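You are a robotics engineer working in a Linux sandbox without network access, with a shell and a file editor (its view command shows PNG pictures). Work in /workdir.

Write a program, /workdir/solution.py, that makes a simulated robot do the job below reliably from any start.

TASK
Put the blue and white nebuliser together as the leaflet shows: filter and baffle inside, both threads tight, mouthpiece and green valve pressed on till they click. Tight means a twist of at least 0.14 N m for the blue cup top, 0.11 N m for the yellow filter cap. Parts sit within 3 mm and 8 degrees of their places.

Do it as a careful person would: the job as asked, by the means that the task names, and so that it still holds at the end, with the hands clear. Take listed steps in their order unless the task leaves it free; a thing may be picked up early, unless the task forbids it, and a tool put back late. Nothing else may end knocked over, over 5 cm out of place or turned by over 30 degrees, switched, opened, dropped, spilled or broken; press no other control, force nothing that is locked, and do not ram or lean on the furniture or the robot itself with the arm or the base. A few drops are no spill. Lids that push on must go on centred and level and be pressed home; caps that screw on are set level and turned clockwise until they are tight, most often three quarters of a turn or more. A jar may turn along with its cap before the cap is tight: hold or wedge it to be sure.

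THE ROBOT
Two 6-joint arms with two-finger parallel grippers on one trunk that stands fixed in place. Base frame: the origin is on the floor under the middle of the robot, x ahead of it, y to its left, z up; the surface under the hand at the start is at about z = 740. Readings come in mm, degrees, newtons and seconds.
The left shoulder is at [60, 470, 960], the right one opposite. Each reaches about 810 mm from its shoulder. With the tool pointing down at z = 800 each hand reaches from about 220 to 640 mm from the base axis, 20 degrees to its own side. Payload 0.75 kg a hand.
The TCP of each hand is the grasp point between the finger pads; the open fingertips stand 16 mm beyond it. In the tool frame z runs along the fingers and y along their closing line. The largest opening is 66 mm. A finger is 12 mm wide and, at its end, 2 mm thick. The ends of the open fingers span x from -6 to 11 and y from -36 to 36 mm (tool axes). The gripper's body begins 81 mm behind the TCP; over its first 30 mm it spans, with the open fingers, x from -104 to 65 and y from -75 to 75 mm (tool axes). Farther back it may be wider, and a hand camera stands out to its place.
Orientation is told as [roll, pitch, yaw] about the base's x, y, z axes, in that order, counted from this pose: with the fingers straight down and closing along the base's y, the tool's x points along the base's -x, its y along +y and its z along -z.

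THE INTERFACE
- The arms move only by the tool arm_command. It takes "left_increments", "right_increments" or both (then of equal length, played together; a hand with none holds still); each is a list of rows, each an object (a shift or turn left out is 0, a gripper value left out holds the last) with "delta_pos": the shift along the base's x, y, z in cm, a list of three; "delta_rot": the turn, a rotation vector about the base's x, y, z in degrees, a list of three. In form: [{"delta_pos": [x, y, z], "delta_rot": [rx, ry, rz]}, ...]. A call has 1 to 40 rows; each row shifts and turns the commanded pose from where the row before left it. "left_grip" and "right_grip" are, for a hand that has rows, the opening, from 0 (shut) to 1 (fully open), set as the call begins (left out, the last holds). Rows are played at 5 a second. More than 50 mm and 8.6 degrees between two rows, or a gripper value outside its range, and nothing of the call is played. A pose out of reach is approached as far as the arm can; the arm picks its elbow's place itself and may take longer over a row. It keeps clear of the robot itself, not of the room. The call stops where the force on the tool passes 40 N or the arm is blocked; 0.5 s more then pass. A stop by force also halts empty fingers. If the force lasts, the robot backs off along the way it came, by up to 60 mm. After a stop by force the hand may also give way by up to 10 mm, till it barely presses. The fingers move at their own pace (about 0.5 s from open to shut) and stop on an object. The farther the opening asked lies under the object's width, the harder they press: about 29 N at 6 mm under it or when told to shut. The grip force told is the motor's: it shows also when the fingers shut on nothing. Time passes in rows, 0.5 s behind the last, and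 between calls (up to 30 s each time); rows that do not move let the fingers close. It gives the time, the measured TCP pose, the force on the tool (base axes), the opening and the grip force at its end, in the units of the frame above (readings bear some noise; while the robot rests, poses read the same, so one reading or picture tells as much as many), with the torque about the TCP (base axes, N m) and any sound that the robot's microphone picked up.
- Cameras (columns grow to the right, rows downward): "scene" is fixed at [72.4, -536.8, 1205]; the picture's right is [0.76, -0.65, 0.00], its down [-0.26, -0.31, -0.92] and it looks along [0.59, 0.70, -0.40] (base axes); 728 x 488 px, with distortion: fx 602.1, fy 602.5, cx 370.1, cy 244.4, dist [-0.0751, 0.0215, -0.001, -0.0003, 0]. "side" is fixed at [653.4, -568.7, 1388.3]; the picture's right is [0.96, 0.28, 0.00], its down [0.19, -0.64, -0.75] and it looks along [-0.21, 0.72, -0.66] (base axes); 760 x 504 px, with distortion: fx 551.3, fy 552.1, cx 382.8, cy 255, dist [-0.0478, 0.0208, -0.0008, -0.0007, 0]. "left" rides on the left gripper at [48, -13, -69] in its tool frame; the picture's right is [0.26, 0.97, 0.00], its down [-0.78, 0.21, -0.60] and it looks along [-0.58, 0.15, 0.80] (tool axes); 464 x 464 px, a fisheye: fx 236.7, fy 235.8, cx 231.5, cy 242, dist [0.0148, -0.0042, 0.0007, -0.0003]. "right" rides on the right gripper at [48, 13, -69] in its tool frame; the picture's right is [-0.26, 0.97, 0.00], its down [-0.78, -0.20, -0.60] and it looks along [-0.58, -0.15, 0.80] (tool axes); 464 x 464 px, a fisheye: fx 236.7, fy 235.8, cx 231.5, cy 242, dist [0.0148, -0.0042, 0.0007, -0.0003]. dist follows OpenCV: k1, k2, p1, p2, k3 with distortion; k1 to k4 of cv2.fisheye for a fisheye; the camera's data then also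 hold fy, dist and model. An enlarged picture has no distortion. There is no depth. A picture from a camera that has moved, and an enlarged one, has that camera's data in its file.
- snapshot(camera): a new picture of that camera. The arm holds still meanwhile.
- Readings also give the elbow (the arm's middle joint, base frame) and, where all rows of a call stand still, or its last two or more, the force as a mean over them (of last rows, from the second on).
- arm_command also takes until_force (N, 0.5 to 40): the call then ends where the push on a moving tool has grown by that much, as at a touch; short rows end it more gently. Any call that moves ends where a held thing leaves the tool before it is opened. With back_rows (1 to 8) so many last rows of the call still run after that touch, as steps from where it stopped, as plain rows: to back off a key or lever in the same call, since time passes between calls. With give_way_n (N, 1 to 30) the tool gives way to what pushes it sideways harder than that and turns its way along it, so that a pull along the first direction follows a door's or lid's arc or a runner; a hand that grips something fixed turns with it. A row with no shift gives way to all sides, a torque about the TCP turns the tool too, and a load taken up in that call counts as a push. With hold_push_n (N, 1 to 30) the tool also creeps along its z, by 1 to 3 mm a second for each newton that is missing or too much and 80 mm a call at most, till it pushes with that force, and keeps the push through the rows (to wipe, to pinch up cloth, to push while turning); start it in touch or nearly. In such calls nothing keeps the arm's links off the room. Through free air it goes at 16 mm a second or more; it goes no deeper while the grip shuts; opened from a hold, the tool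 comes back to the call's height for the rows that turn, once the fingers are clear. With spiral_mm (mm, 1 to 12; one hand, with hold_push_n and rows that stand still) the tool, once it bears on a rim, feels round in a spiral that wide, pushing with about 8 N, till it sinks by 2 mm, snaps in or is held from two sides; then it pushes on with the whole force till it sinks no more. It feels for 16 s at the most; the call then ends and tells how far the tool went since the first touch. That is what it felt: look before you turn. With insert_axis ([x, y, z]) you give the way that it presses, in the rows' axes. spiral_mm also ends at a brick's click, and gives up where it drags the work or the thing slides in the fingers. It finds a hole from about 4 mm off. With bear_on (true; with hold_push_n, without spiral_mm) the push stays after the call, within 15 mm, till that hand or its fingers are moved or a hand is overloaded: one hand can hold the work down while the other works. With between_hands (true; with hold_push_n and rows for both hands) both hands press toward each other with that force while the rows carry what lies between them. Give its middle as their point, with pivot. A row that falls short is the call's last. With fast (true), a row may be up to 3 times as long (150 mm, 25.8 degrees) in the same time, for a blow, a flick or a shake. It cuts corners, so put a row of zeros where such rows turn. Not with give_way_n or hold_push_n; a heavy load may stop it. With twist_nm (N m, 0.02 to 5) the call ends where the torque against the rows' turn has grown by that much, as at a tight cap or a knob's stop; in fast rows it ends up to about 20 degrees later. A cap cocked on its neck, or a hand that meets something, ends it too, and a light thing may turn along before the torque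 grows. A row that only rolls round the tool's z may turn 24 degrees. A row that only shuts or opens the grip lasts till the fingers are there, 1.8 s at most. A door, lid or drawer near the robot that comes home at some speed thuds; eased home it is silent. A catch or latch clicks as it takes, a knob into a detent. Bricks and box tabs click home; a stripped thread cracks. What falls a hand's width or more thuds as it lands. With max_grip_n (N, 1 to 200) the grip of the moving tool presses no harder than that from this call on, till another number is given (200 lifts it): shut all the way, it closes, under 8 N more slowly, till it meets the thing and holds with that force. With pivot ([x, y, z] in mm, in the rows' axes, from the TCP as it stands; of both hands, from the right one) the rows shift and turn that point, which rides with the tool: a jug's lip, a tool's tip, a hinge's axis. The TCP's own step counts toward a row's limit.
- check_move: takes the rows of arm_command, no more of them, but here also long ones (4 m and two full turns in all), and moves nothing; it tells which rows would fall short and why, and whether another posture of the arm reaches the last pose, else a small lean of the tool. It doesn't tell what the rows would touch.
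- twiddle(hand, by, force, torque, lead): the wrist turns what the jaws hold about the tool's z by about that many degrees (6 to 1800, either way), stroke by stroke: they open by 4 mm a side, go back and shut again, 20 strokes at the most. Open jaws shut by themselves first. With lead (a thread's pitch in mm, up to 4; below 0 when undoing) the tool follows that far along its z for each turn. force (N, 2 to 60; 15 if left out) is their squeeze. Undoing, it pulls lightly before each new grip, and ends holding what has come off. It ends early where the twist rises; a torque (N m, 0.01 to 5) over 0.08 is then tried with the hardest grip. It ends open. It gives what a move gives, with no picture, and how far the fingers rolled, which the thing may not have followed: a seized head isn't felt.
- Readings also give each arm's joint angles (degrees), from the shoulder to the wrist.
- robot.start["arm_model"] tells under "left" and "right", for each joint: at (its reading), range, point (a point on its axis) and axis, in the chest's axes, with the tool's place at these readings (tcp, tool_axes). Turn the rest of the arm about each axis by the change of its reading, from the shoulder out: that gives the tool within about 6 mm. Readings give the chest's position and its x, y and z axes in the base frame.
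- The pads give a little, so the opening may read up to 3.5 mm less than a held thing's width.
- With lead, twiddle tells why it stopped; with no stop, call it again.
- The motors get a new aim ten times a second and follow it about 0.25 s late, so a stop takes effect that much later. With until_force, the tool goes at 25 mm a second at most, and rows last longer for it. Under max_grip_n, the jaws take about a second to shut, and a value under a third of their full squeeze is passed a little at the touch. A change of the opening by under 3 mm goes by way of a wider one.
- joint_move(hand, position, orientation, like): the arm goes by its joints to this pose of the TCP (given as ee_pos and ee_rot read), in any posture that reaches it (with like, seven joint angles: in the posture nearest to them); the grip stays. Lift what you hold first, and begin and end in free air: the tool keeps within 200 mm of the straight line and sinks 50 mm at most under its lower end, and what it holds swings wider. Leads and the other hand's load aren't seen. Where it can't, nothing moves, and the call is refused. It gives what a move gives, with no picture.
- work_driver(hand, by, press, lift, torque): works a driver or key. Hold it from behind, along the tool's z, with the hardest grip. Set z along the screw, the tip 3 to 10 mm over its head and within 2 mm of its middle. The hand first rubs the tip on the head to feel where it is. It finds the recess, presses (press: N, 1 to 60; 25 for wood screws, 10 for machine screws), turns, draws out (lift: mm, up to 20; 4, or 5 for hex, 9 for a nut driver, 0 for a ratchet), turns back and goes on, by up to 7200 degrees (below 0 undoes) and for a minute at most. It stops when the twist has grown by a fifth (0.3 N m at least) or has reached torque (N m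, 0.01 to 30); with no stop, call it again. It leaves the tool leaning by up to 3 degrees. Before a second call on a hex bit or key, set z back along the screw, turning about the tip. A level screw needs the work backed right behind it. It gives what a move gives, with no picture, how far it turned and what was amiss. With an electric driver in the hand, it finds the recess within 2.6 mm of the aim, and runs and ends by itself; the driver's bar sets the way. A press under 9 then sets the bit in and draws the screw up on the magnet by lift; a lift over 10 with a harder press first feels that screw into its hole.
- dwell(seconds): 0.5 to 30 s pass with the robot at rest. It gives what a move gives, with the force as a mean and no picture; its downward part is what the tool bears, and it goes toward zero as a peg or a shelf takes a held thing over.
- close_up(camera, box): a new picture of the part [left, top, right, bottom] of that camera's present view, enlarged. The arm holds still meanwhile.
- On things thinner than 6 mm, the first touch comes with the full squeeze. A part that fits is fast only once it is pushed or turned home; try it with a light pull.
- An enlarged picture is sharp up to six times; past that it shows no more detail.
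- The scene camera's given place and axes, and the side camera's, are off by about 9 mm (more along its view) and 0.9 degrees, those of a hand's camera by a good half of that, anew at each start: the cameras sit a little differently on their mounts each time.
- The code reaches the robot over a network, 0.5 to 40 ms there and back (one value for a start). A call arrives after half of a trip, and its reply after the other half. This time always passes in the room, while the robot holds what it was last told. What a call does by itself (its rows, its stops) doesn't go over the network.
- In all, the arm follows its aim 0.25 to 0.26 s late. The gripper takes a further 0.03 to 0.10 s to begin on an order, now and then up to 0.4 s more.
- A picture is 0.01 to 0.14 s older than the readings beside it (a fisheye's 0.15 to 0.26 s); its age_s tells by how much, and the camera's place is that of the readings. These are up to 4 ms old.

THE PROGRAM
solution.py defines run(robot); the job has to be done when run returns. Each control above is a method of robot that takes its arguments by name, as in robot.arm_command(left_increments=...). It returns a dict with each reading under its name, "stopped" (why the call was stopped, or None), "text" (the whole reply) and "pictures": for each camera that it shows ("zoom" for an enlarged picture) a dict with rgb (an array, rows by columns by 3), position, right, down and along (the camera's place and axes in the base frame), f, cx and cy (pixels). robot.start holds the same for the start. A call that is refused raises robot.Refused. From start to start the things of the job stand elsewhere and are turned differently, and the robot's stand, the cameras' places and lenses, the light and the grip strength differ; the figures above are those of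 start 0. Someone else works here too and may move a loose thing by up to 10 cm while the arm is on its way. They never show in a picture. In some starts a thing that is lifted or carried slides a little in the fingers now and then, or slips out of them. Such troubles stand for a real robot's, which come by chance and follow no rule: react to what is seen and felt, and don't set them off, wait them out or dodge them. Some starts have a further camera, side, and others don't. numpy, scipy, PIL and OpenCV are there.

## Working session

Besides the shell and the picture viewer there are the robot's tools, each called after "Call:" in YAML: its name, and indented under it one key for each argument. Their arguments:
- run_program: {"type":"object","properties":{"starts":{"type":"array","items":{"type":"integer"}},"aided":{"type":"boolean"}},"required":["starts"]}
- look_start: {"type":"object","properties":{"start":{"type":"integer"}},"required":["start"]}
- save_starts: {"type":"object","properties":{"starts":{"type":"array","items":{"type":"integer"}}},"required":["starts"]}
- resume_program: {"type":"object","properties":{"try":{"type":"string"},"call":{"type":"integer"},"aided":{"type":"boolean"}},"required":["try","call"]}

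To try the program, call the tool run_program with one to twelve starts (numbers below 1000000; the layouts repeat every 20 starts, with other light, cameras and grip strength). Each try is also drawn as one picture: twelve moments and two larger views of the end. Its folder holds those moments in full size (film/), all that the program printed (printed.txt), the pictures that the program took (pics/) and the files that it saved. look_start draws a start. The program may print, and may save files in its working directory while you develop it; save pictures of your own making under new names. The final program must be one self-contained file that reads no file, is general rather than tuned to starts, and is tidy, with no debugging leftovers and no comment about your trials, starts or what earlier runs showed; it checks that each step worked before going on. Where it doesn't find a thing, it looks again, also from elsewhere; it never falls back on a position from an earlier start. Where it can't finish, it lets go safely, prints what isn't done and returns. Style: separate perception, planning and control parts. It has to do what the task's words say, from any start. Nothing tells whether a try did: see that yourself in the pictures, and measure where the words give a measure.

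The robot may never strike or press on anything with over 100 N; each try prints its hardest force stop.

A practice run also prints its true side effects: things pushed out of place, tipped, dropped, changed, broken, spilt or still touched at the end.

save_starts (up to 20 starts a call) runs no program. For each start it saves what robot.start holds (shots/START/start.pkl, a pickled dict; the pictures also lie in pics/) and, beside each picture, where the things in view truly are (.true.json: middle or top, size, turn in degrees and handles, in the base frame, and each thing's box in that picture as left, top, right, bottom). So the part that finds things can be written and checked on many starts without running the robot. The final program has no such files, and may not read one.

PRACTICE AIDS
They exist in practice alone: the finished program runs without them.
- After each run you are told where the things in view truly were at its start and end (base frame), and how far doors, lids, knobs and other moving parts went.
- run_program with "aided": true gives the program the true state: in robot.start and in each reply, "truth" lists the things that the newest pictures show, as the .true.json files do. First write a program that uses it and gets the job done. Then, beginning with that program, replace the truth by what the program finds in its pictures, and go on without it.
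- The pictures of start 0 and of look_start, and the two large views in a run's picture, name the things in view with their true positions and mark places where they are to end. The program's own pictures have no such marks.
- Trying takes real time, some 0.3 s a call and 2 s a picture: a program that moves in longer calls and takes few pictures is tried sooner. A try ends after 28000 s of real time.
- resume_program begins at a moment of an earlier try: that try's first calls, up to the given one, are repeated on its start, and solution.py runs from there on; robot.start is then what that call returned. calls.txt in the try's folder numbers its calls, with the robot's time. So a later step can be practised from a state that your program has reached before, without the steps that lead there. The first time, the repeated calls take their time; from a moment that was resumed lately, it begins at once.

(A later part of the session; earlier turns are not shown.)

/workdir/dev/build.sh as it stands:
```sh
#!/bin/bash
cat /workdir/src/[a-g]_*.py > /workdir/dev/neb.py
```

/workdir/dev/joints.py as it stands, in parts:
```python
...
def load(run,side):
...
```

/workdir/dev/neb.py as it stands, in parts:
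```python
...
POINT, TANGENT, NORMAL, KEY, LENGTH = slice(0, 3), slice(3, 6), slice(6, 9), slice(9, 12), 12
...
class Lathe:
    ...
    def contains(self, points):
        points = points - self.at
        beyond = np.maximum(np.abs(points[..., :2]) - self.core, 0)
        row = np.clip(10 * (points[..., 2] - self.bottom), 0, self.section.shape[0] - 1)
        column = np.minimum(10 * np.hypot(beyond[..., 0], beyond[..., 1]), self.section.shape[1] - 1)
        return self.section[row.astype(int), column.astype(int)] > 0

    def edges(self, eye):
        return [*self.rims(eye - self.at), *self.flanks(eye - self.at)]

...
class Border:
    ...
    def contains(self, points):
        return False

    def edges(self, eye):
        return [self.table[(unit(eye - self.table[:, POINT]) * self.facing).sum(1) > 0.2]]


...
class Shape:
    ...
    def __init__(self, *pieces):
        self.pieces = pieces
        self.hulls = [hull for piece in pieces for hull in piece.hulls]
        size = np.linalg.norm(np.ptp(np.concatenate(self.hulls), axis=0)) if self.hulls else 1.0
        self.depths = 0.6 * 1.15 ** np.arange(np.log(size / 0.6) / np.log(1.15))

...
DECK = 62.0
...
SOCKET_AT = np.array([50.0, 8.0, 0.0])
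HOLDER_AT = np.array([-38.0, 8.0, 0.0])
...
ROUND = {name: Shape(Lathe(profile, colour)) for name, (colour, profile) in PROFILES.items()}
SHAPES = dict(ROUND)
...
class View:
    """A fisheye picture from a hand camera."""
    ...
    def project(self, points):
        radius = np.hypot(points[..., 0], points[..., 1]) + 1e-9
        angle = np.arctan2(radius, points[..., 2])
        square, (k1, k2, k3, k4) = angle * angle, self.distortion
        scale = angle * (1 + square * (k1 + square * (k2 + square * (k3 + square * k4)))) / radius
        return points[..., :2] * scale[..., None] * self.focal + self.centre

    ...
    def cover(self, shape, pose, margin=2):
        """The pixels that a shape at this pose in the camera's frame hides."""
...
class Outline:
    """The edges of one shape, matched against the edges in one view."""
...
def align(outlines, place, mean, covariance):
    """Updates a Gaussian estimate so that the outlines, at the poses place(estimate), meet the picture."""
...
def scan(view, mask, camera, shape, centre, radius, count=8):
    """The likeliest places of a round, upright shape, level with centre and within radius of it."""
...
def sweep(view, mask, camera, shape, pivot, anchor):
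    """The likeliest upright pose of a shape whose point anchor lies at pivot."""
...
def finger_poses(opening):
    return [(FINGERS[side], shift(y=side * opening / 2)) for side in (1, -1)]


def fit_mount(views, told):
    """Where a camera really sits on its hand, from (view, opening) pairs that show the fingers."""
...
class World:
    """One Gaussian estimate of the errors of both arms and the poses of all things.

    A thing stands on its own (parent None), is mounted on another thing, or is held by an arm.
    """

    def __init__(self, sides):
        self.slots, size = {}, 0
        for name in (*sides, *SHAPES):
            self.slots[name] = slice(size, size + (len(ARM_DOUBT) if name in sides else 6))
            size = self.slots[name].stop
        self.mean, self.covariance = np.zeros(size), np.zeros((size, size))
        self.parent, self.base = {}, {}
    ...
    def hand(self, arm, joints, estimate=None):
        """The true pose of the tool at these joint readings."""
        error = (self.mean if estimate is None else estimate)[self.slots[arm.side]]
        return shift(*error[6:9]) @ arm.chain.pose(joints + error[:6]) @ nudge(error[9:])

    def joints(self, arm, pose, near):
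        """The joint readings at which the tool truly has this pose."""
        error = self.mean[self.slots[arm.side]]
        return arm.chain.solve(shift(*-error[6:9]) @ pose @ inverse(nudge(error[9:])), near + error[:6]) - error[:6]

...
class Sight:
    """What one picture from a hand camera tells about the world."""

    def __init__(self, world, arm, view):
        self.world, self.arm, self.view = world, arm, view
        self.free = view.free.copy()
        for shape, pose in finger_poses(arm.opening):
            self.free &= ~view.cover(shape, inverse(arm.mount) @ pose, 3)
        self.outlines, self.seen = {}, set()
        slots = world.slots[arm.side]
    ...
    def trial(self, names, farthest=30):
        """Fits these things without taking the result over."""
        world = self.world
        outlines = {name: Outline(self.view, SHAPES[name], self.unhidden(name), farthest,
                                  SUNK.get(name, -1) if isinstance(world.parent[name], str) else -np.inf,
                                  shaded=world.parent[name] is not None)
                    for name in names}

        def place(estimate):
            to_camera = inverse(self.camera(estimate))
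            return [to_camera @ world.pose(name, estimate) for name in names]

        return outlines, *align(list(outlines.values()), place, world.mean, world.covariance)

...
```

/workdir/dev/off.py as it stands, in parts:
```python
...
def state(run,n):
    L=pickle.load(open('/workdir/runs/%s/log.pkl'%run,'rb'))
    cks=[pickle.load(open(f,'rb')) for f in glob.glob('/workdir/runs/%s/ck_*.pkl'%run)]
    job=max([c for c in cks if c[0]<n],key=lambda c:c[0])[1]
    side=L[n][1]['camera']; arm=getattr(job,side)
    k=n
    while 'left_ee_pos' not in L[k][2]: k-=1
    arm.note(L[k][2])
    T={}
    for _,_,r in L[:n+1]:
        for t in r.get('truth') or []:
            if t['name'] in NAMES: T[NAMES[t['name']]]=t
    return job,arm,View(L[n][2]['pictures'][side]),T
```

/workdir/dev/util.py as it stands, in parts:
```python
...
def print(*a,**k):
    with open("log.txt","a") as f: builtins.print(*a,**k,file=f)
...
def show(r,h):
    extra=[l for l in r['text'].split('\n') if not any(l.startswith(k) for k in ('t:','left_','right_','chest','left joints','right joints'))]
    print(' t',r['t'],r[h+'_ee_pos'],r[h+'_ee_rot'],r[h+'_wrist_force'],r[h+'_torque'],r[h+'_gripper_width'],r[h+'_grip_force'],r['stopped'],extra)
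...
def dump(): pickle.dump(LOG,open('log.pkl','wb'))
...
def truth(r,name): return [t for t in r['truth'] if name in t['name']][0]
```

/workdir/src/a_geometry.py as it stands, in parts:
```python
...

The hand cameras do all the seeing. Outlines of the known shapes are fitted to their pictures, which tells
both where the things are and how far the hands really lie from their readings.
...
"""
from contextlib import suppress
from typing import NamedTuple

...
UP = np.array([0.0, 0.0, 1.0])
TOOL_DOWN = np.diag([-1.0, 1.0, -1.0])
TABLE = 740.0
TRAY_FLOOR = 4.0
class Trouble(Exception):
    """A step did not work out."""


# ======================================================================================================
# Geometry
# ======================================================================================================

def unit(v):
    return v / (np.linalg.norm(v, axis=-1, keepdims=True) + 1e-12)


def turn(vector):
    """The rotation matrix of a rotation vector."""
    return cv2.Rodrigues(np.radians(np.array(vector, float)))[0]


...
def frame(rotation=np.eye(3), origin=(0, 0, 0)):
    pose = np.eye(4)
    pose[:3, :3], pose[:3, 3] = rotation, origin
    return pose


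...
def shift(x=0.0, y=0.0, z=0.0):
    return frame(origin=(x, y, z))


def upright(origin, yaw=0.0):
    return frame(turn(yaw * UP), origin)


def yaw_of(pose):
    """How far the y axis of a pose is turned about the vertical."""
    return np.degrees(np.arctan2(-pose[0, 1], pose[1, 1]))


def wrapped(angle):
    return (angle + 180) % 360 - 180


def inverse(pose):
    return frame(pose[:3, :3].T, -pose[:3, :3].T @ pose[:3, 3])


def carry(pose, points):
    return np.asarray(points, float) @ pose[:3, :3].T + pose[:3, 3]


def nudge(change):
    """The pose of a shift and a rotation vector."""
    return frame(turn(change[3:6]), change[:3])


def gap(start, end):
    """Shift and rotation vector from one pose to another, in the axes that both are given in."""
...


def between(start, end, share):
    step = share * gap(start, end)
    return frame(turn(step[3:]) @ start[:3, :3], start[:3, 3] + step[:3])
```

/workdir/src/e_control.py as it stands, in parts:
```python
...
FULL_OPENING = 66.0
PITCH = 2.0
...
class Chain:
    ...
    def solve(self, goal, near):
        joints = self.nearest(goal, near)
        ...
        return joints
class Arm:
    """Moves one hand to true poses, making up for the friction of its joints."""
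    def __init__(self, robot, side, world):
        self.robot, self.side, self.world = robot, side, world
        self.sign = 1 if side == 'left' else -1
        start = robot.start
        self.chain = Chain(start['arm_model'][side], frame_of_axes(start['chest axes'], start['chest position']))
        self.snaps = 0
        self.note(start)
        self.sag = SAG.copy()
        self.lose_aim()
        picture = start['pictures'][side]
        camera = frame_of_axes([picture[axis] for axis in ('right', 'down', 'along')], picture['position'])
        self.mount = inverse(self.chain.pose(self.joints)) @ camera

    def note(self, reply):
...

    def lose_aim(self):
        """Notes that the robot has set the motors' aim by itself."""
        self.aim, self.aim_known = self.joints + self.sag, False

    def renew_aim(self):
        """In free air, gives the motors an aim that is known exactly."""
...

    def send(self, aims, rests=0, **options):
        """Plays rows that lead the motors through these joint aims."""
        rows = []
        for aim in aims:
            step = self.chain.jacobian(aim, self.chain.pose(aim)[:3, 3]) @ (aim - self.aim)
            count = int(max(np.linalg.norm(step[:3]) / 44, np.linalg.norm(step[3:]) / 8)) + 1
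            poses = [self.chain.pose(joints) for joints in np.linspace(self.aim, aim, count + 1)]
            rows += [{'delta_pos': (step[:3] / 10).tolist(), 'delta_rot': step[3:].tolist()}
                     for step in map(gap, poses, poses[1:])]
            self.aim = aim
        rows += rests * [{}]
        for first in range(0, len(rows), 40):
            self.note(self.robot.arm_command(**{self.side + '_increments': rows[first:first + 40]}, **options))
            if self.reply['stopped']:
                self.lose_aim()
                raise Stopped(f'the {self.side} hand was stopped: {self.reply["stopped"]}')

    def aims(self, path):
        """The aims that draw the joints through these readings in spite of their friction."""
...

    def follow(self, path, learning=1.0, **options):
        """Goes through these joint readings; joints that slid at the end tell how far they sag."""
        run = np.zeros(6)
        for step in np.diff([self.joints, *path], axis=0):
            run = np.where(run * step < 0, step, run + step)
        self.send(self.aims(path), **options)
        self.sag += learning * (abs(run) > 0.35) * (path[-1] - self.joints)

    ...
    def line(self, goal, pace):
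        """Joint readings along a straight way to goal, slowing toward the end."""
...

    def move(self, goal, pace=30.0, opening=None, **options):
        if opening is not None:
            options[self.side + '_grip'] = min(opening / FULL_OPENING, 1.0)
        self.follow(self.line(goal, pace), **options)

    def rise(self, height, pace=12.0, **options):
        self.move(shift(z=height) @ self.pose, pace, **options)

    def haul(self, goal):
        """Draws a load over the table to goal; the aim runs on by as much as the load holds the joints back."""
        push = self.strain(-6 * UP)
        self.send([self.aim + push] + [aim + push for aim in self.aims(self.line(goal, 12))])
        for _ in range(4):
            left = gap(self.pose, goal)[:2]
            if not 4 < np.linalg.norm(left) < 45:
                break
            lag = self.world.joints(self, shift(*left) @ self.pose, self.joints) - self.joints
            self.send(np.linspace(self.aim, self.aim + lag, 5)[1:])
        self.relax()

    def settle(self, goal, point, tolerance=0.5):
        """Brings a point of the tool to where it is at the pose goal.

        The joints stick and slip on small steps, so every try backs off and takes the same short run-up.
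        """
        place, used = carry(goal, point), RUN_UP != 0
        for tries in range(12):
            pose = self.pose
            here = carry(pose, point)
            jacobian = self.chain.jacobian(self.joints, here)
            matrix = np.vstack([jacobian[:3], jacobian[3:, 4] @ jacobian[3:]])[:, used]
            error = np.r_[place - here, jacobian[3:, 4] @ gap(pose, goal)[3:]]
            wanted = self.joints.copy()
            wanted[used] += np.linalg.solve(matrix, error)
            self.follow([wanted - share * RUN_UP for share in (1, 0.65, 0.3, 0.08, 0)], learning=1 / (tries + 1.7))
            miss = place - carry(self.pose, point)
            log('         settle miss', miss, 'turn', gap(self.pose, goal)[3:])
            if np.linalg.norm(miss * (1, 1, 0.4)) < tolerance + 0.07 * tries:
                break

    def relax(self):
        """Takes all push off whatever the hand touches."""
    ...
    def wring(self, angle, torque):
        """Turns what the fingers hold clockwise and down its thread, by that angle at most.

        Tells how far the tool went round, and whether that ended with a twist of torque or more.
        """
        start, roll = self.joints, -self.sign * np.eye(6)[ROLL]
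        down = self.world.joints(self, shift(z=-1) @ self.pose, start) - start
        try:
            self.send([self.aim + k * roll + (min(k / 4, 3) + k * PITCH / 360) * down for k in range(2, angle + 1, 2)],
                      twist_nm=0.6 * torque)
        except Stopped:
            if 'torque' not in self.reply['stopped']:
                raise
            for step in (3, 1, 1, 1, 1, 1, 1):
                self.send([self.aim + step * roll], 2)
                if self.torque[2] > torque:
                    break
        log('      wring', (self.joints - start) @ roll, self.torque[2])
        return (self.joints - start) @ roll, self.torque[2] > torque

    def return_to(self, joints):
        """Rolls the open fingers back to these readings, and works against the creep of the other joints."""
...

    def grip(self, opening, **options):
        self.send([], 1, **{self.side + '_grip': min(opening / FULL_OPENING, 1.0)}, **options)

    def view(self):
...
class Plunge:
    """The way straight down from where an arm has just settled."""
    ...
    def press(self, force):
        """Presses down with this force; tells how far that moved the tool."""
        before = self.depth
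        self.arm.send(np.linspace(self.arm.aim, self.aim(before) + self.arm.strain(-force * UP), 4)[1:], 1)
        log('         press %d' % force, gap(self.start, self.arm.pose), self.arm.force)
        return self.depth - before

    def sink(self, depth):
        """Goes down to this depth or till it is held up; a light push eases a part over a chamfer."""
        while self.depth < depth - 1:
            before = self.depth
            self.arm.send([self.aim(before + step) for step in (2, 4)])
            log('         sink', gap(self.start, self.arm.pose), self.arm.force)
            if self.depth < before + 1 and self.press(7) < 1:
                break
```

```bash
cd /workdir; sed -n '/#15 /,/CHECKPOINT fetched/p' runs/037_start4177/log.txt | grep -v "candidate\|^LOOK\| l 1 .*0\.[0-9]  $" | cut -c1-150; for r in runs/037*; do echo -n "$r "; sed -n '1,/CHECKPOINT fetched/p' $r/log.txt | grep -A1 "'left_grip': 0.61" | awk '/#/{for(i=1;i<=NF;i++) if($i=="w") printf "%s ",$(i+1)}'; grep -m1 "'left_grip': 0.61" $r/log.txt | cut -c16-60; done
```

```text
  #15 16.4 l 19 [513.2, 47.5, 898.8] [0.0, -18.3, -42.9] F [-4.6, 4.4, -0.8] T [-0.03, -0.07, -0.01] w 65.9 0.1 {'left_grip': 1.0} 
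  #18 25.0 l 10 [489.3, 19.6, 908.5] [0.1, -24.2, -13.1] F [-3.1, 3.6, 0.0] T [-0.08, -0.01, -0.03] w 65.9 0.0 {'left_grip': 1.0} 
     +compressor sh 0.97 sc 0.89 [508.3 -37.3 740. ] yaw -97.5  TRUE [520. -34. 740.] yaw -97.0 tilt 0
  #21 29.7 l 11 [529.6, -6.3, 878.8] [1.0, -28.2, -46.2] F [-4.8, 4.6, 0.4] T [0.0, -0.03, 0.03] w 49.9 0.0 {'left_grip': 0.76} 
     +compressor sh 0.88 sc 0.88 [591.4 -55.4 740. ] yaw -97.8  TRUE [603. -50. 740.] yaw -97.0 tilt 0
  #24 32.5 l 3 [529.9, -6.3, 882.0] [1.0, -28.1, -46.2] F [0.4, -0.4, -1.6] T [-0.07, -0.03, 0.02] w 49.9 0.1  
  #25 35.1 l 10 [611.2, -21.1, 880.7] [2.4, -53.9, -43.8] F [-3.4, 4.2, 0.2] T [0.01, 0.11, 0.02] w 49.9 0.2 {'left_grip': 0.76} 
     +compressor sh 0.57 sc 0.90 [591.9 -55.4 740. ] yaw -97.4  TRUE [603. -50. 740.] yaw -97.0 tilt 0
  #28 37.5 l 5 [609.0, -21.6, 848.7] [2.2, -53.9, -44.2] F [-0.4, -0.1, 0.9] T [0.09, 0.04, 0.0] w 49.9 0.1 {'left_grip': 0.76} 
     +compressor sh 0.60 sc 0.88 [591.8 -55.3 740. ] yaw -97.4  TRUE [603. -50. 740.] yaw -97.0 tilt 0
  #31 40.2 l 7 [595.2, -10.1, 824.2] [2.0, -53.5, -44.3] F [5.7, -6.0, -2.7] T [0.07, 0.06, -0.02] w 2.7 0.0 {'left_grip': 0.03} 
  #32 42.2 l 7 [608.9, -21.0, 815.1] [0.7, -53.7, -42.2] F [-9.1, 7.7, 4.6] T [-0.06, -0.07, 0.02] w 2.7 0.0  
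  #33 47.7 l 1 [611.1, -22.4, 821.3] [0.5, -54.4, -41.7] F [-2.4, 3.3, 8.0] T [0.22, 0.04, 0.08] w 23.0 0.1 {'left_grip': 0.61} 
  #34 54.1 l 29 [329.2, 4.6, 804.9] [-1.0, -50.8, -41.3] F [1.1, -3.0, -2.8] T [0.05, 0.06, -0.09] w 39.8 0.0  
  #36 55.8 l 1 [329.5, 5.0, 804.9] [-1.6, -50.7, -40.3] F [-0.7, 1.0, 0.3] T [-0.03, -0.1, 0.02] w 1.6 0.1 {'left_grip': 0.03} 
  #37 57.7 l 7 [304.0, 25.1, 836.5] [-2.5, -51.0, -39.2] F [1.8, -2.8, -2.5] T [0.02, 0.07, -0.11] w 1.6 0.1  
  #38 61.6 l 17 [317.5, 31.0, 894.4] [0.0, -2.5, 0.3] F [-2.8, 4.3, 0.5] T [-0.06, -0.09, -0.02] w 65.9 0.0 {'left_grip': 1.0} 
     -compressor sh 0.92 sc 0.06 [318.3 -25.8 740. ] yaw -96.2  TRUE [575. -32. 740.] yaw -85.0 tilt 0
  #41 69.9 l 15 [323.2, -23.4, 926.2] [1.6, -3.4, -62.3] F [0.8, -1.5, 0.6] T [0.07, 0.04, -0.01] w 65.9 0.1 {'left_grip': 1.0} 
     -compressor sh 0.95 sc 0.07 [318.3 -25.8 740. ] yaw -96.2  TRUE [575. -32. 740.] yaw -85.0 tilt 0
  #44 77.8 l 11 [320.8, -25.9, 925.4] [0.6, -4.5, -32.2] F [0.5, -1.6, 0.7] T [0.09, 0.05, -0.03] w 65.9 0.1 {'left_grip': 1.0} 
     +compressor sh 0.80 sc 0.86 [565.9 -40.7 740. ] yaw -85.1  TRUE [575. -32. 740.] yaw -85.0 tilt 0
  #47 83.5 l 16 [577.4, -4.7, 878.3] [1.5, -39.5, -44.1] F [-5.0, 4.2, 0.4] T [0.03, 0.0, -0.03] w 49.9 0.1 {'left_grip': 0.76} 
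     +compressor sh 0.75 sc 0.93 [564.6 -37.1 740. ] yaw -85.0  TRUE [575. -32. 740.] yaw -85.0 tilt 0
  #50 85.8 l 5 [577.1, -1.9, 846.5] [1.8, -38.2, -43.8] F [-1.8, 2.5, 1.7] T [-0.04, -0.06, 0.01] w 49.9 0.0 {'left_grip': 0.76} 
     +compressor sh 0.70 sc 0.90 [564.5 -36.4 740. ] yaw -85.3  TRUE [575. -32. 740.] yaw -85.0 tilt 0
  #53 88.4 l 6 [566.0, 5.5, 828.6] [1.4, -37.6, -44.3] F [5.0, -4.7, -1.8] T [-0.01, -0.07, 0.04] w 2.7 0.1 {'left_grip': 0.03} 
  #54 90.4 l 7 [576.5, -0.0, 812.3] [1.9, -37.9, -43.9] F [-5.6, 4.0, 3.0] T [-0.04, -0.04, -0.01] w 2.7 0.1  
  #55 95.9 l 1 [575.5, -2.3, 812.9] [1.6, -37.8, -43.5] F [-6.6, 6.1, 4.8] T [0.04, 0.1, 0.02] w 10.1 0.1 {'left_grip': 0.61} 
  #56 101.4 l 25 [363.0, 14.8, 812.7] [-0.7, -37.5, -39.3] F [10.5, -4.2, 0.8] T [-0.07, 0.1, 0.16] w 10.9 0.1  
  #57 102.8 l 4 [333.4, 2.5, 813.2] [-0.3, -36.9, -39.3] F [11.0, 1.6, 2.9] T [-0.06, -0.02, 0.08] w 11.7 0.0  
  #58 104.1 l 4 [330.5, 1.3, 813.4] [0.1, -36.4, -39.3] F [6.1, 9.0, 2.7] T [-0.05, 0.13, -0.05] w 12.1 0.1  
  #59 105.4 l 4 [329.1, -2.7, 813.9] [0.5, -36.3, -39.9] F [0.7, 16.5, 8.0] T [-0.06, 0.21, -0.18] w 12.9 0.0  
  #61 107.1 l 1 [329.6, -2.3, 814.1] [0.3, -36.3, -39.5] F [0.2, 0.6, -1.0] T [-0.02, 0.02, 0.03] w 2.3 0.0 {'left_grip': 0.03} 
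  #62 109.0 l 7 [310.4, 10.6, 855.4] [-0.1, -36.9, -39.1] F [1.2, -2.3, -2.5] T [-0.07, 0.02, -0.08] w 2.3 0.0  
  #63 112.2 l 13 [315.5, 26.3, 896.1] [-0.4, -1.9, -0.3] F [-2.2, 3.3, -0.4] T [-0.09, -0.1, -0.03] w 65.5 0.1 {'left_grip': 1.0} 
     +compressor sh 0.85 sc 0.93 [329.3 -32.6 740. ] yaw -79.2  TRUE [341. -30. 740.] yaw -79.0 tilt 0
  #66 116.4 l 14 [281.6, 288.7, 969.2] [-1.0, -3.9, -0.6] F [1.8, -1.8, -0.2] T [-0.04, -0.1, -0.01] w 65.5 0.1  
CHECKPOINT fetched 66
runs/037_start1021 7.3 23.3 [564.0, -2.8, 803.1] [6.5, -35.6, -51.2] F [-
runs/037_start10798 9.2 9.6 [529.9, 25.8, 806.2] [-3.3, -21.5, -40.5] F [
runs/037_start11860 9.1 11.8 [540.3, 3.7, 803.5] [0.1, -27.3, -42.4] F [-4
runs/037_start17 7.0 11.2 [529.3, -6.3, 809.4] [1.6, -28.0, -47.2] F [-
runs/037_start2046 8.3 21.2 8.6 9.7 9.7 11.5 [570.7, 6.5, 804.0] [0.9, -35.8, -43.6] F [-2
runs/037_start3112 11.2 11.2 [535.4, 24.4, 810.0] [-0.9, -23.5, -42.7] F [
runs/037_start4177 23.0 39.8 10.1 10.9 [611.1, -22.4, 821.3] [0.5, -54.4, -41.7] F [
runs/037_start5230 7.7 14.1 [568.4, -0.7, 807.0] [3.2, -35.3, -46.2] F [-
runs/037_start6389 10.4 10.7 [567.5, 4.4, 810.5] [-1.4, -35.8, -41.5] F [1
runs/037_start7403 11.7 12.2 [531.6, 27.3, 807.9] [1.2, -22.6, -45.2] F [-
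runs/037_start8554 10.8 11.5 [549.5, 21.3, 807.5] [0.0, -26.1, -43.9] F [0
runs/037_start9675 12.0 12.6 [525.7, 27.8, 804.4] [4.6, -20.8, -47.7] F [-
```

```bash
cd /workdir; for r in runs/03[4567]*; do grep -h "_grip': 0.0}" $r/log.txt | awk '{for(i=1;i<=NF;i++) if($i=="w") {h=$3; s[h]+=$(i+2); n[h]++}} END{printf "%.0f/%.0f ", s["l"]/(n["l"]+1e-9), s["r"]/(n["r"]+1e-9)}'; done; echo; grep -h "wring" runs/037_start2046/log.txt runs/037_start4177/log.txt | awk '{printf "%.0f:%.2f ",$2,$3}'; echo; for r in runs/03[67]*; do echo -n "$(grep -c 'sunk' $r/log.txt) "; done; echo; grep -h "sunk" runs/03[67]*/log.txt | grep -v "6[89]\.[0-9]\] tilt.*filter" | awk '{gsub(/[\[\]]/," "); n=$2; x[n]=x[n]" "$5} END{for(k in x) print k, x[k]}'
```

```text
29/29 27/27 33/33 28/28 33/33 29/29 22/22 0/23 33/33 21/21 0/0 26/26 23/23 21/21 31/31 0/0 33/33 21/21 33/33 33/33 33/33 32/32 25/25 33/33 20/20 0/25 32/32 33/33 25/25 33/33 33/33 29/29 33/33 22/22 
239:0.03 240:0.03 239:0.16 13:0.44 46:0.02 45:0.02 46:0.07 45:0.00 45:0.03 45:0.02 46:0.04 46:0.02 46:0.03 45:0.02 45:0.00 34:0.25 2:0.54 239:0.02 240:0.04 240:-0.01 70:0.37 46:0.05 45:0.06 45:0.09 45:0.05 46:0.07 46:0.02 45:0.06 45:0.05 45:0.02 45:0.04 46:0.05 39:0.21 3:0.34 
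7 7 7 0 7 7 7 7 7 7 7 7 7 4 7 7 7 7 7 7 7 7 
cap  66.1 66.3 66.7 66.6 65.6 66.5 66.4 66.2 66.5 66.1 66.1 64.8 66.3 66.2 66.5 66.4 65.9 66. 66.4 65.9
mouthpiece  26.7 27.8 28. 27.7 27.4 27.9 27.4 28. 27.4 27.6 27. 27.8 26.6 27.7 27. 27.7 26.8 27.3 27.6 27.4
baffle  26. 24.9 25.1 25.3 25.3 26. 25. 25.7 25.5 25.8 25.2 25.3 25.4 25. 25.1 25. 25.9 24.8 25.5 25.4
cup  46. 46.2 46.2 46.2 45.4 46. 46.4 46.1 46.5 46.6 46. 45.8 47.1 45.9 46.3 46.2 45.6 45.9 46.2 46.3
top  54.7 53.8 54.5 54.7 54.6 54.4 55. 54.3 54.4 54.8 54.4 54.4 54.6 54.2 54.3 54.8 54.6 54. 54.6 54.7
filter  60.4 60.8 60.8 61.2 60. 60.7 61. 60.4 61.1 61.1 60.8 60.9 69.5 69.3 69. 69.1 61.1 60.9 61.1 60.4 61.2 60.6 61.3 61.4
valve  32.7 33. 34. 33.3 33.1 32.8 33.5 33.2 33.8 33.8 33.4 33. 33. 33.2 32.8 33.4 33.3 32.5 32.8 33.4
```

```bash
cd /workdir; mkdir -p old && cp -r src old/src_037; cat > src/d_world.py <<'E'
# ======================================================================================================
# Perception: where the hands and the things are
# ======================================================================================================

# Standard deviations. An arm: six joint offsets, a shift of its base, and what is left at one posture.
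ARM_DOUBT = (1.0, 0.7, 0.7, 2.5, 2.5, 2.5, 3, 3, 3, 0, 0, 0, 0, 0, 0)
ARM_DRIFT = (0.02, 0.02, 0.02, 0.05, 0.05, 0.05, 0.15, 0.15, 0.15, 0.5, 0.5, 0.5, 0.15, 0.15, 0.15)
# A thing: shift and turn in the axes of what carries it, at first and from one picture to the next.
STANDING, STANDING_DRIFT = (40, 40, 1.2, 0, 0, 15), (0.3, 0.3, 0, 0, 0, 0.15)
HELD, HELD_DRIFT = (1.2, 0.5, 0.8, 1.2, 1.2, 1.0), (1.0, 0.15, 1.0, 1.5, 1.5, 1.5)
MOUNTED = (0.5, 0.5, 0.7, 1.0, 1.0, 3.0)

SUNK = {'filter': 15, 'cup': 24, 'baffle': 38}   # what lies lower than this is hidden once the part is mounted
LEAST_SCORE = dict.fromkeys(SHAPES, 0.62) | {'cup': 0.48, 'mouthpiece': 0.52}   # the share of an outline to be met


def standing(name, pose):
    """The pose of a thing that stands upright about there, on the table or in a tray."""
    return upright((*pose[:2, 3], TABLE if name == 'compressor' else TABLE + TRAY_FLOOR), yaw_of(pose))


class World:
    """One Gaussian estimate of the errors of both arms and the poses of all things.

    A thing stands on its own (parent None), is mounted on another thing, or is held by an arm.
    """

    def __init__(self, sides):
        self.slots, size = {}, 0
        for name in (*sides, *SHAPES):
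            self.slots[name] = slice(size, size + len(ARM_DOUBT if name in sides else STANDING))
            size = self.slots[name].stop
        self.mean, self.covariance = np.zeros(size), np.zeros((size, size))
        self.parent, self.base = {}, {}
        for side in sides:
            self.loosen(side, ARM_DOUBT)

    def loosen(self, name, doubt):
        self.covariance[self.slots[name], self.slots[name]] += np.diag(np.square(doubt))

    def clear(self, slots):
        self.mean[slots] = self.covariance[slots] = self.covariance[:, slots] = 0

    def put(self, name, pose, parent=None):
        self.parent[name] = parent
        self.base[name] = inverse(self.pose(parent)) @ pose
        self.clear(self.slots[name])
        self.loosen(name, HELD if isinstance(parent, Arm) else MOUNTED if parent else STANDING)

    def forget(self, name):
        self.parent.pop(name, None)
        self.clear(self.slots[name])

    @contextmanager
    def supposing(self):
        """Whatever is noted meanwhile is taken back afterwards."""
        before = self.mean.copy(), self.covariance.copy(), dict(self.parent), dict(self.base)
        yield
        self.mean, self.covariance, self.parent, self.base = before

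    def hand(self, arm, joints, estimate=None):
        """The true pose of the tool at these joint readings."""
        error = (self.mean if estimate is None else estimate)[self.slots[arm.side]]
        return shift(*error[6:9]) @ arm.chain.pose(joints + error[:6]) @ nudge(error[9:])

    def joints(self, arm, pose, near):
        """The joint readings at which the tool truly has this pose."""
        error = self.mean[self.slots[arm.side]]
        return arm.chain.solve(shift(*-error[6:9]) @ pose @ inverse(nudge(error[9:])), near + error[:6]) - error[:6]

    def pose(self, thing, estimate=None):
        if thing is None:
            return np.eye(4)
        if isinstance(thing, Arm):
            return self.hand(thing, thing.joints, estimate)
        change, base = (self.mean if estimate is None else estimate)[self.slots[thing]], self.base[thing]
        return self.pose(self.parent[thing], estimate) @ frame(turn(change[3:]) @ base[:3, :3], base[:3, 3] + change[:3])

    def hold(self, arm, name):
        """The pose of a thing in the axes of a tool."""
        return inverse(arm.pose) @ self.pose(name)

    def held(self, arm):
        return next((name for name, parent in self.parent.items() if parent is arm), None)

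    def root(self, name):
        while isinstance(self.parent.get(name), str):
            name = self.parent[name]
        return name

    def under_compressor(self, place):
        if 'compressor' not in self.parent:
            return False
        return SHAPES['compressor'].pieces[0].contains(carry(inverse(self.pose('compressor')), place))


class Sight:
    """What one picture from a hand camera tells about the world."""

    def __init__(self, world, arm, view):
        self.world, self.arm, self.view = world, arm, view
        self.seen = set()
        self.free = view.free.copy()
        for shape, pose in finger_poses(arm.opening):
            self.free &= ~view.cover(shape, inverse(arm.mount) @ pose, 3)
        slots = world.slots[arm.side]
        world.clear(slice(slots.stop - 6, slots.stop))
        world.loosen(arm.side, ARM_DRIFT)
        for name, parent in world.parent.items():
            if parent in (None, arm):
                world.loosen(name, HELD_DRIFT if parent else STANDING_DRIFT)

    def camera(self, estimate=None):
        return self.world.pose(self.arm, estimate) @ self.arm.mount

    def without(self, names):
        """The pixels that no finger and none of these things covers."""
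        mask, to_camera = self.free.copy(), inverse(self.camera())
        for name in names:
            mask &= ~self.view.cover(SHAPES[name], to_camera @ self.world.pose(name))
        return mask

    def nearness(self, name):
        """Orders things so that one can hide only those before it."""
        world, root = self.world, self.world.root(name)
        level = world.pose(name)[2, 3] if root != name else 0
        return world.parent[root] is self.arm, -np.linalg.norm(gap(self.camera(), world.pose(root))[:2]), level

    def trial(self, names, farthest):
        """Fits these things without taking the result over."""
        world, outlines = self.world, {}
        order = sorted(world.parent, key=self.nearness)
        for name in names:
            parent = world.parent[name]
            outlines[name] = Outline(self.view, SHAPES[name], self.without(order[order.index(name) + 1:]), farthest,
                                     SUNK.get(name, -1) if isinstance(parent, str) else -1, shaded=bool(parent))

        def place(estimate):
            to_camera = inverse(self.camera(estimate))
            return [to_camera @ world.pose(name, estimate) for name in names]

        return outlines, *align(list(outlines.values()), place, world.mean, world.covariance)

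    def fit(self, names, farthest=30):
        """Takes over the fit of those among the things that show about where they are expected."""
        while names:
            outlines, mean, covariance = self.trial(names, farthest)
            kept = [name for name in names if outlines[name].shown > 0.15 and outlines[name].score > LEAST_SCORE[name]]
            if kept == names:
                self.world.mean, self.world.covariance = mean, covariance
                self.seen.update(names)
                break
            names = kept

    def fit_best(self, name, poses, parent=None):
        """Fits a thing from each of these poses on, and takes the best fit over if it is a good one."""
        best, best_merit = None, 0
        with self.world.supposing():
            for pose in poses:
                self.world.put(name, pose, parent)
                outline = self.trial([name], 8)[0][name]
                merit = outline.score * np.sqrt(outline.shown)
                if outline.shown > 0.3 and outline.score > LEAST_SCORE[name] and merit > best_merit:
                    best, best_merit = pose, merit
                    if outline.score > 0.75:
                        break
        if best is not None:
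            self.world.put(name, best, parent)
            self.fit([name], 8)

    def seek_in_hand(self, name):
        """Looks for a held part that has slid or swung between the fingers."""
        slides = sorted(product(range(-8, 9, 4), range(-8, 9, 4), (-10, 0, 10)), key=np.linalg.norm)
        tool, hold = self.arm.pose, self.world.hold(self.arm, name)
        self.fit_best(name, (tool @ shift(x, 0, z + 10) @ frame(turn((0, swing, 0))) @ shift(z=-10) @ hold
                             for x, z, swing in slides), self.arm)

    def seek(self, name, radius):
        """Looks for a loose thing within radius of where it was last, or of the middle of the picture."""
        world, camera = self.world, self.camera()
        centre = standing(name, world.pose(name) if name in world.parent else camera @ shift(z=270))[:3, 3]
        shape, anchor = ROUND[name], SOCKET_AT if name == 'compressor' else np.zeros(3)
        if world.parent.get('cap') == name:
            shape, anchor = ROUND['cap'], carry(inverse(world.pose(name)), world.pose('cap')[:3, 3])
        mask = self.without(other for other in self.seen if world.root(other) != name)
        places = [place for place in scan(self.view, mask, camera, shape, centre + anchor[2] * UP, radius)
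                  if name == 'compressor' or not world.under_compressor(place)]
        self.fit_best(name, (upright(place) if SHAPES[name] is shape else
                             sweep(self.view, mask, camera, SHAPES[name], place, anchor) for place in places))
        self.fit([other for other in world.parent if other not in self.seen and world.root(other) == name])

    def update(self, wanted, radius):
        """Fits all known things, and seeks what is held or wanted where that fails; tells which things show."""
        world = self.world
        self.fit(list(world.parent))
        for name in dict.fromkeys(map(world.root, wanted)):
            if name not in self.seen:
                self.seek(name, radius)
        if world.held(self.arm) not in (None, *self.seen):
            self.seek_in_hand(world.held(self.arm))
        return self.seen


E
cat > src/f_plan.py <<'E'
# ======================================================================================================
# Planning
# ======================================================================================================

TIP = 15.5            # how far the fingertips stand beyond the TCP
HAND_LENGTH = 200.0   # from the wrist to the TCP
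EASY_REACH = 578.0    # from the shoulder to the wrist
STATION = np.array([332.0, 6.0])   # a place for the cup's holder that both hands reach with their fingers down
BERTH = np.array([22.0, 22.0, 12.0])   # how far a hand on its way keeps from things

# Points on the side of a hand that faces things, in the tool's axes.
HAND = np.array([(x, y, z) for xs, ys, z in (((3,), (-36, 0, 36), TIP), ((-20, 20), (-55, 0, 55), -40),
                                             ((-30, 20, 66), (-75, -25, 25, 75), -72), ((-104, -70), (-50, 0, 50), -100))
                 for x in xs for y in ys])


class Part(NamedTuple):
    side: str          # the hand that fits it
    width: float       # between the fingers
    grip: float        # height of the fingertips over its foot
    onto: str          # what it is fitted to
    axis: np.ndarray   # where on that thing
    entry: float       # height of its foot there when it begins to go on
    rest: float        # and when it has been set down
    thread: float = 0  # how far it is turned from there till it is tight
    hides: str = ''    # the part that is inside it then
    clicks: bool = False


CENTRE = np.zeros(3)
PARTS = {
    'filter': Part('right', 16, 14, 'compressor', SOCKET_AT, 73, 62),
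    'cap': Part('right', 32, 8, 'compressor', SOCKET_AT, 86, 66.5, thread=730, hides='filter'),
    'cup': Part('left', 41, 35, 'compressor', HOLDER_AT, 62, 46),
    'baffle': Part('left', 10, 39, 'cup', CENTRE, 46, 27),
    'top': Part('left', 45, 4, 'cup', CENTRE, 77, 55.2, thread=540, hides='baffle'),
    'mouthpiece': Part('left', 26, 14, 'top', CENTRE, 40, 28, clicks=True),
    'valve': Part('left', 22, 4, 'mouthpiece', CENTRE, 43, 34, clicks=True),
}


class Handle(NamedTuple):
    """A place at which the compressor, too heavy and too wide to be lifted, can be drawn over the table."""
    side: str
    place: np.ndarray  # on the compressor
    point: tuple       # of the tool, which goes there
    loose: float       # the opening that lets go
    fast: float        # the opening that holds
    longest: float     # way


BY_HOLDER = Handle('left', HOLDER_AT + DECK * UP, (4.5, 0, 1.5), 2, 40, 400)
BY_SOCKET = Handle('right', SOCKET_AT + (DECK + 8) * UP, (4.5, 0, TIP - 5), 46, 0, 110)


def choose_handle(world, left):
    """Fingers spread in the holder draw the compressor straight, but ride out if they have to lean far."""
    distance = np.linalg.norm(carry(world.pose('compressor'), BY_HOLDER.place) - left.shoulder)
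    return BY_HOLDER if distance < 722 else BY_SOCKET


def way_to_station(world):
    return STATION - carry(world.pose('compressor'), HOLDER_AT)[:2]


def tallness(name):
    return SHAPES[name].bounds[1, 2]


def seat(world, name, height=0.0):
    """The pose of a part at this height over the foot of what it goes onto."""
    return world.pose(PARTS[name].onto) @ frame(origin=PARTS[name].axis + height * UP)


def tool_at(place, yaw=0.0, lean=0.0, point=CENTRE):
    """The tool with its point at place: fingers down, turned by yaw, and leaning away along its heading."""
    return frame(turn(yaw * UP) @ turn((0, -lean, 0)) @ TOOL_DOWN, place) @ frame(origin=-np.array(point, float))


def heading(arm, place):
    way = place - arm.shoulder
    return np.degrees(np.arctan2(way[1], way[0]))


def stretch(arm, pose):
    """The way from the shoulder to the wrist."""
    return carry(pose, (0, 0, -HAND_LENGTH)) - arm.shoulder


def reaching(arm, place, point, yaw=None, spare=0.0):
    """The most upright pose in which the arm easily brings a point of its tool to place, and spare higher."""
    for lean in range(0, 70, 2):
        pose = tool_at(place, heading(arm, place) if yaw is None else yaw, lean, point)
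        if np.linalg.norm(stretch(arm, pose) + spare * UP) < EASY_REACH:
            return pose
    raise Trouble(f'the {arm.side} hand cannot reach that far')


def within_reach(arm, pose):
    """A pose in free air, drawn toward the shoulder if the arm needs that."""
    way = stretch(arm, pose)
    return shift(*-max(np.linalg.norm(way) - EASY_REACH - 12, 0) * unit(way[:2])) @ pose


def parked(arm):
    return tool_at((270, 290 * arm.sign, 960))


def viewpoints(arm, name, last):
    """Poses that show, with no finger in the way, the spots where a thing was last and then all the table."""
    rows = (0, 200, 360) if name == 'compressor' else (200, 0, 360)
    for spot in [*last, *[(x, y * arm.sign) for x in (560, 380) for y in rows]]:
        for aside in (0, 30 * arm.sign):
            place = np.r_[spot, TABLE]
            with suppress(Trouble):
                yield reaching(arm, place, (0, 0, 185), heading(arm, place) + aside, 30)


def side_grasp(cup):
    """The left hand round the cup's body, from the left and with its camera up, so that the top is free."""
    return tool_at(carry(cup, 33 * UP), 90, -70, (4.5, 0, TIP - 6))


def entering(world, arm, name):
    """The tool's pose at which the part in its fingers, upright and rightly turned, begins to go on."""
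    if name == 'mouthpiece':
        yaw = yaw_of(world.pose('compressor'))      # so that the spout points to the front
    else:
        yaw = yaw_of(world.pose(name)) - yaw_of(arm.pose) - 20 * arm.sign
    return upright(seat(world, name, PARTS[name].entry)[:3, 3], yaw) @ inverse(world.hold(arm, name))


class Airspace:
    """Where a hand, with what it holds, passes clear over the known things."""

    def __init__(self, world, arm):
        self.arm, self.points, held = arm, HAND, world.held(arm)
        if held:
            corners = list(product(*SHAPES[held].bounds.T))
            self.points = np.r_[HAND, carry(world.hold(arm, held), corners)]
        self.boxes = [(inverse(world.pose(name)), *SHAPES[name].bounds) for name in world.parent if name != held]

    def shortfall(self, pose):
        """How much too low the tool is at this pose."""
        most = 0.0
        for to_thing, low, high in self.boxes:
            points = carry(to_thing @ pose, self.points)
            over = ((points > low - BERTH) & (points < high + BERTH))[:, :2].all(1)
            most = np.max(high[2] + BERTH[2] - points[over, 2], initial=most)
        return most

    def above(self, pose):
        return within_reach(self.arm, shift(z=self.shortfall(pose)) @ pose)

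    def route(self, goal):
        """The poses that lead to goal: up as far as needed, across, and down."""
        ends = self.arm.pose, goal
        for level in np.arange(min(end[2, 3] for end in ends), TABLE + 300, 10):
            raised = [within_reach(self.arm, shift(z=level - end[2, 3]) @ end) if end[2, 3] < level else end
                      for end in ends]
            if all(self.shortfall(between(*raised, share)) < 1 for share in np.linspace(0, 1, 25)):
                return [pose for pose, end in zip(raised, ends) if pose is not end] + [goal]
        raise Trouble(f'the {self.arm.side} hand finds no free way')


E
cat > src/g_job.py <<'E'
# ======================================================================================================
# The job
# ======================================================================================================

ATTEMPTS = 4
TIGHT = 0.33    # N m as read; up to 0.1 of it is the friction of the wrist


class Job:
    def __init__(self, robot):
        self.failures = Trouble, robot.Refused
        self.world = World(('left', 'right'))
        self.arms = {side: Arm(robot, side, self.world) for side in ('right', 'left')}
        self.working = None                  # the hand that has the table to itself
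        self.loose = list(PARTS)             # the parts that are not on yet
        self.source = {}                     # joint readings and hold at which each part was picked up
        self.turned = dict.fromkeys(PARTS, 0.0)

    def run(self):
        steps = [('check the hand cameras', self.calibrate),
                 ('draw the compressor within reach', self.fetch_compressor),
                 ('put the filter in', partial(self.fit, 'filter')),
                 ('set the filter cap on', partial(self.fit, 'cap')),
                 ('screw the filter cap tight', self.tighten_cap),
                 ('stand the cup in its holder', partial(self.fit, 'cup')),
                 ('put the baffle in', partial(self.fit, 'baffle')),
                 ('set the cup top on', partial(self.fit, 'top')),
                 ('screw the cup top tight', self.tighten_top),
                 ('press the mouthpiece on', partial(self.fit, 'mouthpiece')),
                 ('press the valve on', partial(self.fit, 'valve')),
                 ('take the hands away', self.park)]
        for done, (title, step) in enumerate(steps):
            if not self.attempt(title, step):
                print('Not done:', '; '.join(title for title, _ in steps[done:]))
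                return
        print('The nebuliser is put together.')

    def attempt(self, title, step):
        for _ in range(ATTEMPTS):
            try:
                step()
                return True
            except self.failures as trouble:
                print(f'Could not {title}: {trouble}.')
                self.clear_away()
        return False

    def clear_away(self):
        """Leaves both hands empty and parked, so that a step can begin anew."""
        for arm in self.arms.values():
            if not self.is_parked(arm):
                for action in (self.put_back, self.let_go, self.park_one):
                    with suppress(*self.failures):
                        action(arm)
        self.working = None

    # --- Seeing ---------------------------------------------------------------------------------------

    def calibrate(self):
        for arm in self.arms.values():
            arm.renew_aim()
            arm.move(parked(arm))
            views = []
            for opening in (30, FULL_OPENING):
                arm.grip(opening)
                views.append((arm.view(), arm.opening))
            mount, score = fit_mount(views, arm.mount)
            require(score > 0.4, f'the {arm.side} camera does not show its fingers')
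            arm.mount = mount

    def look(self, arm, wanted=(), radius=120):
        return Sight(self.world, arm, arm.view()).update(wanted, radius)

    def find(self, arm, name):
        """Looks for a thing from one viewpoint after the other; notes the hand's other parts on the way."""
        world = self.world
        last = [world.pose(name)[:2, 3]] if name in world.parent else []
        for pose in viewpoints(arm, name, last):
            self.travel(arm, Airspace(world, arm).above(pose), FULL_OPENING)
            unknown = [other for other in self.loose if PARTS[other].side == arm.side and other not in world.parent]
            if name in self.look(arm, [name, *unknown] if name in self.loose else [name], 260):
                return
        raise Trouble(f'the {name} is nowhere to be seen')

    def see(self, arm, name):
        held = self.world.held(arm)
        require(not held or arm.holds(PARTS[held].width), f'the {held} is no longer in the hand')
        if name not in self.look(arm, [name]):
            if name in self.loose:
                self.world.forget(name)
            raise Trouble(f'the {name} does not show where it was')

    def height(self, name):
        return (inverse(seat(self.world, name)) @ self.world.pose(name))[2, 3]

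    # --- Getting about --------------------------------------------------------------------------------

    def travel(self, arm, goal, opening=None):
        for pose in Airspace(self.world, arm).route(goal):
            arm.move(pose, opening=opening)

    def approach(self, arm, name, goal, high, low, opening=None):
        """Comes down to low over the tool pose that goal() gives, once two looks at a thing agree on that pose."""
        for _ in range(5):
            expected = goal()
            self.travel(arm, shift(z=high) @ expected, opening)
            self.see(arm, name)
            if distance(expected, goal()) < 12:
                expected = goal()
                arm.move(shift(z=low) @ expected, 10)
                self.see(arm, name)
                if distance(expected, goal()) < 3:
                    return
                arm.rise(high - low)
        raise Trouble(f'the {name} does not stay put')

    def is_parked(self, arm):
        return distance(arm.pose, parked(arm)) < 40

    def park_one(self, arm):
        if not self.is_parked(arm):
            self.travel(arm, parked(arm))

    def park(self):
        for arm in self.arms.values():
            self.park_one(arm)

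    def turn_to(self, side):
        """Gives the table to one hand, and lets it see where the compressor is."""
        arm = self.arms[side]
        if self.working is not arm:
            self.park()
            self.find(arm, 'compressor')
            self.working = arm
        return arm

    def let_go(self, arm):
        """Opens the fingers and draws them back the way they point."""
        arm.relax()
        arm.grip(arm.opening + 18)
        arm.move(within_reach(arm, arm.pose @ shift(z=-60)), 10)
        arm.renew_aim()

    # --- The compressor -------------------------------------------------------------------------------

    def fetch_compressor(self):
        if not self.working:
            self.turn_to('left')
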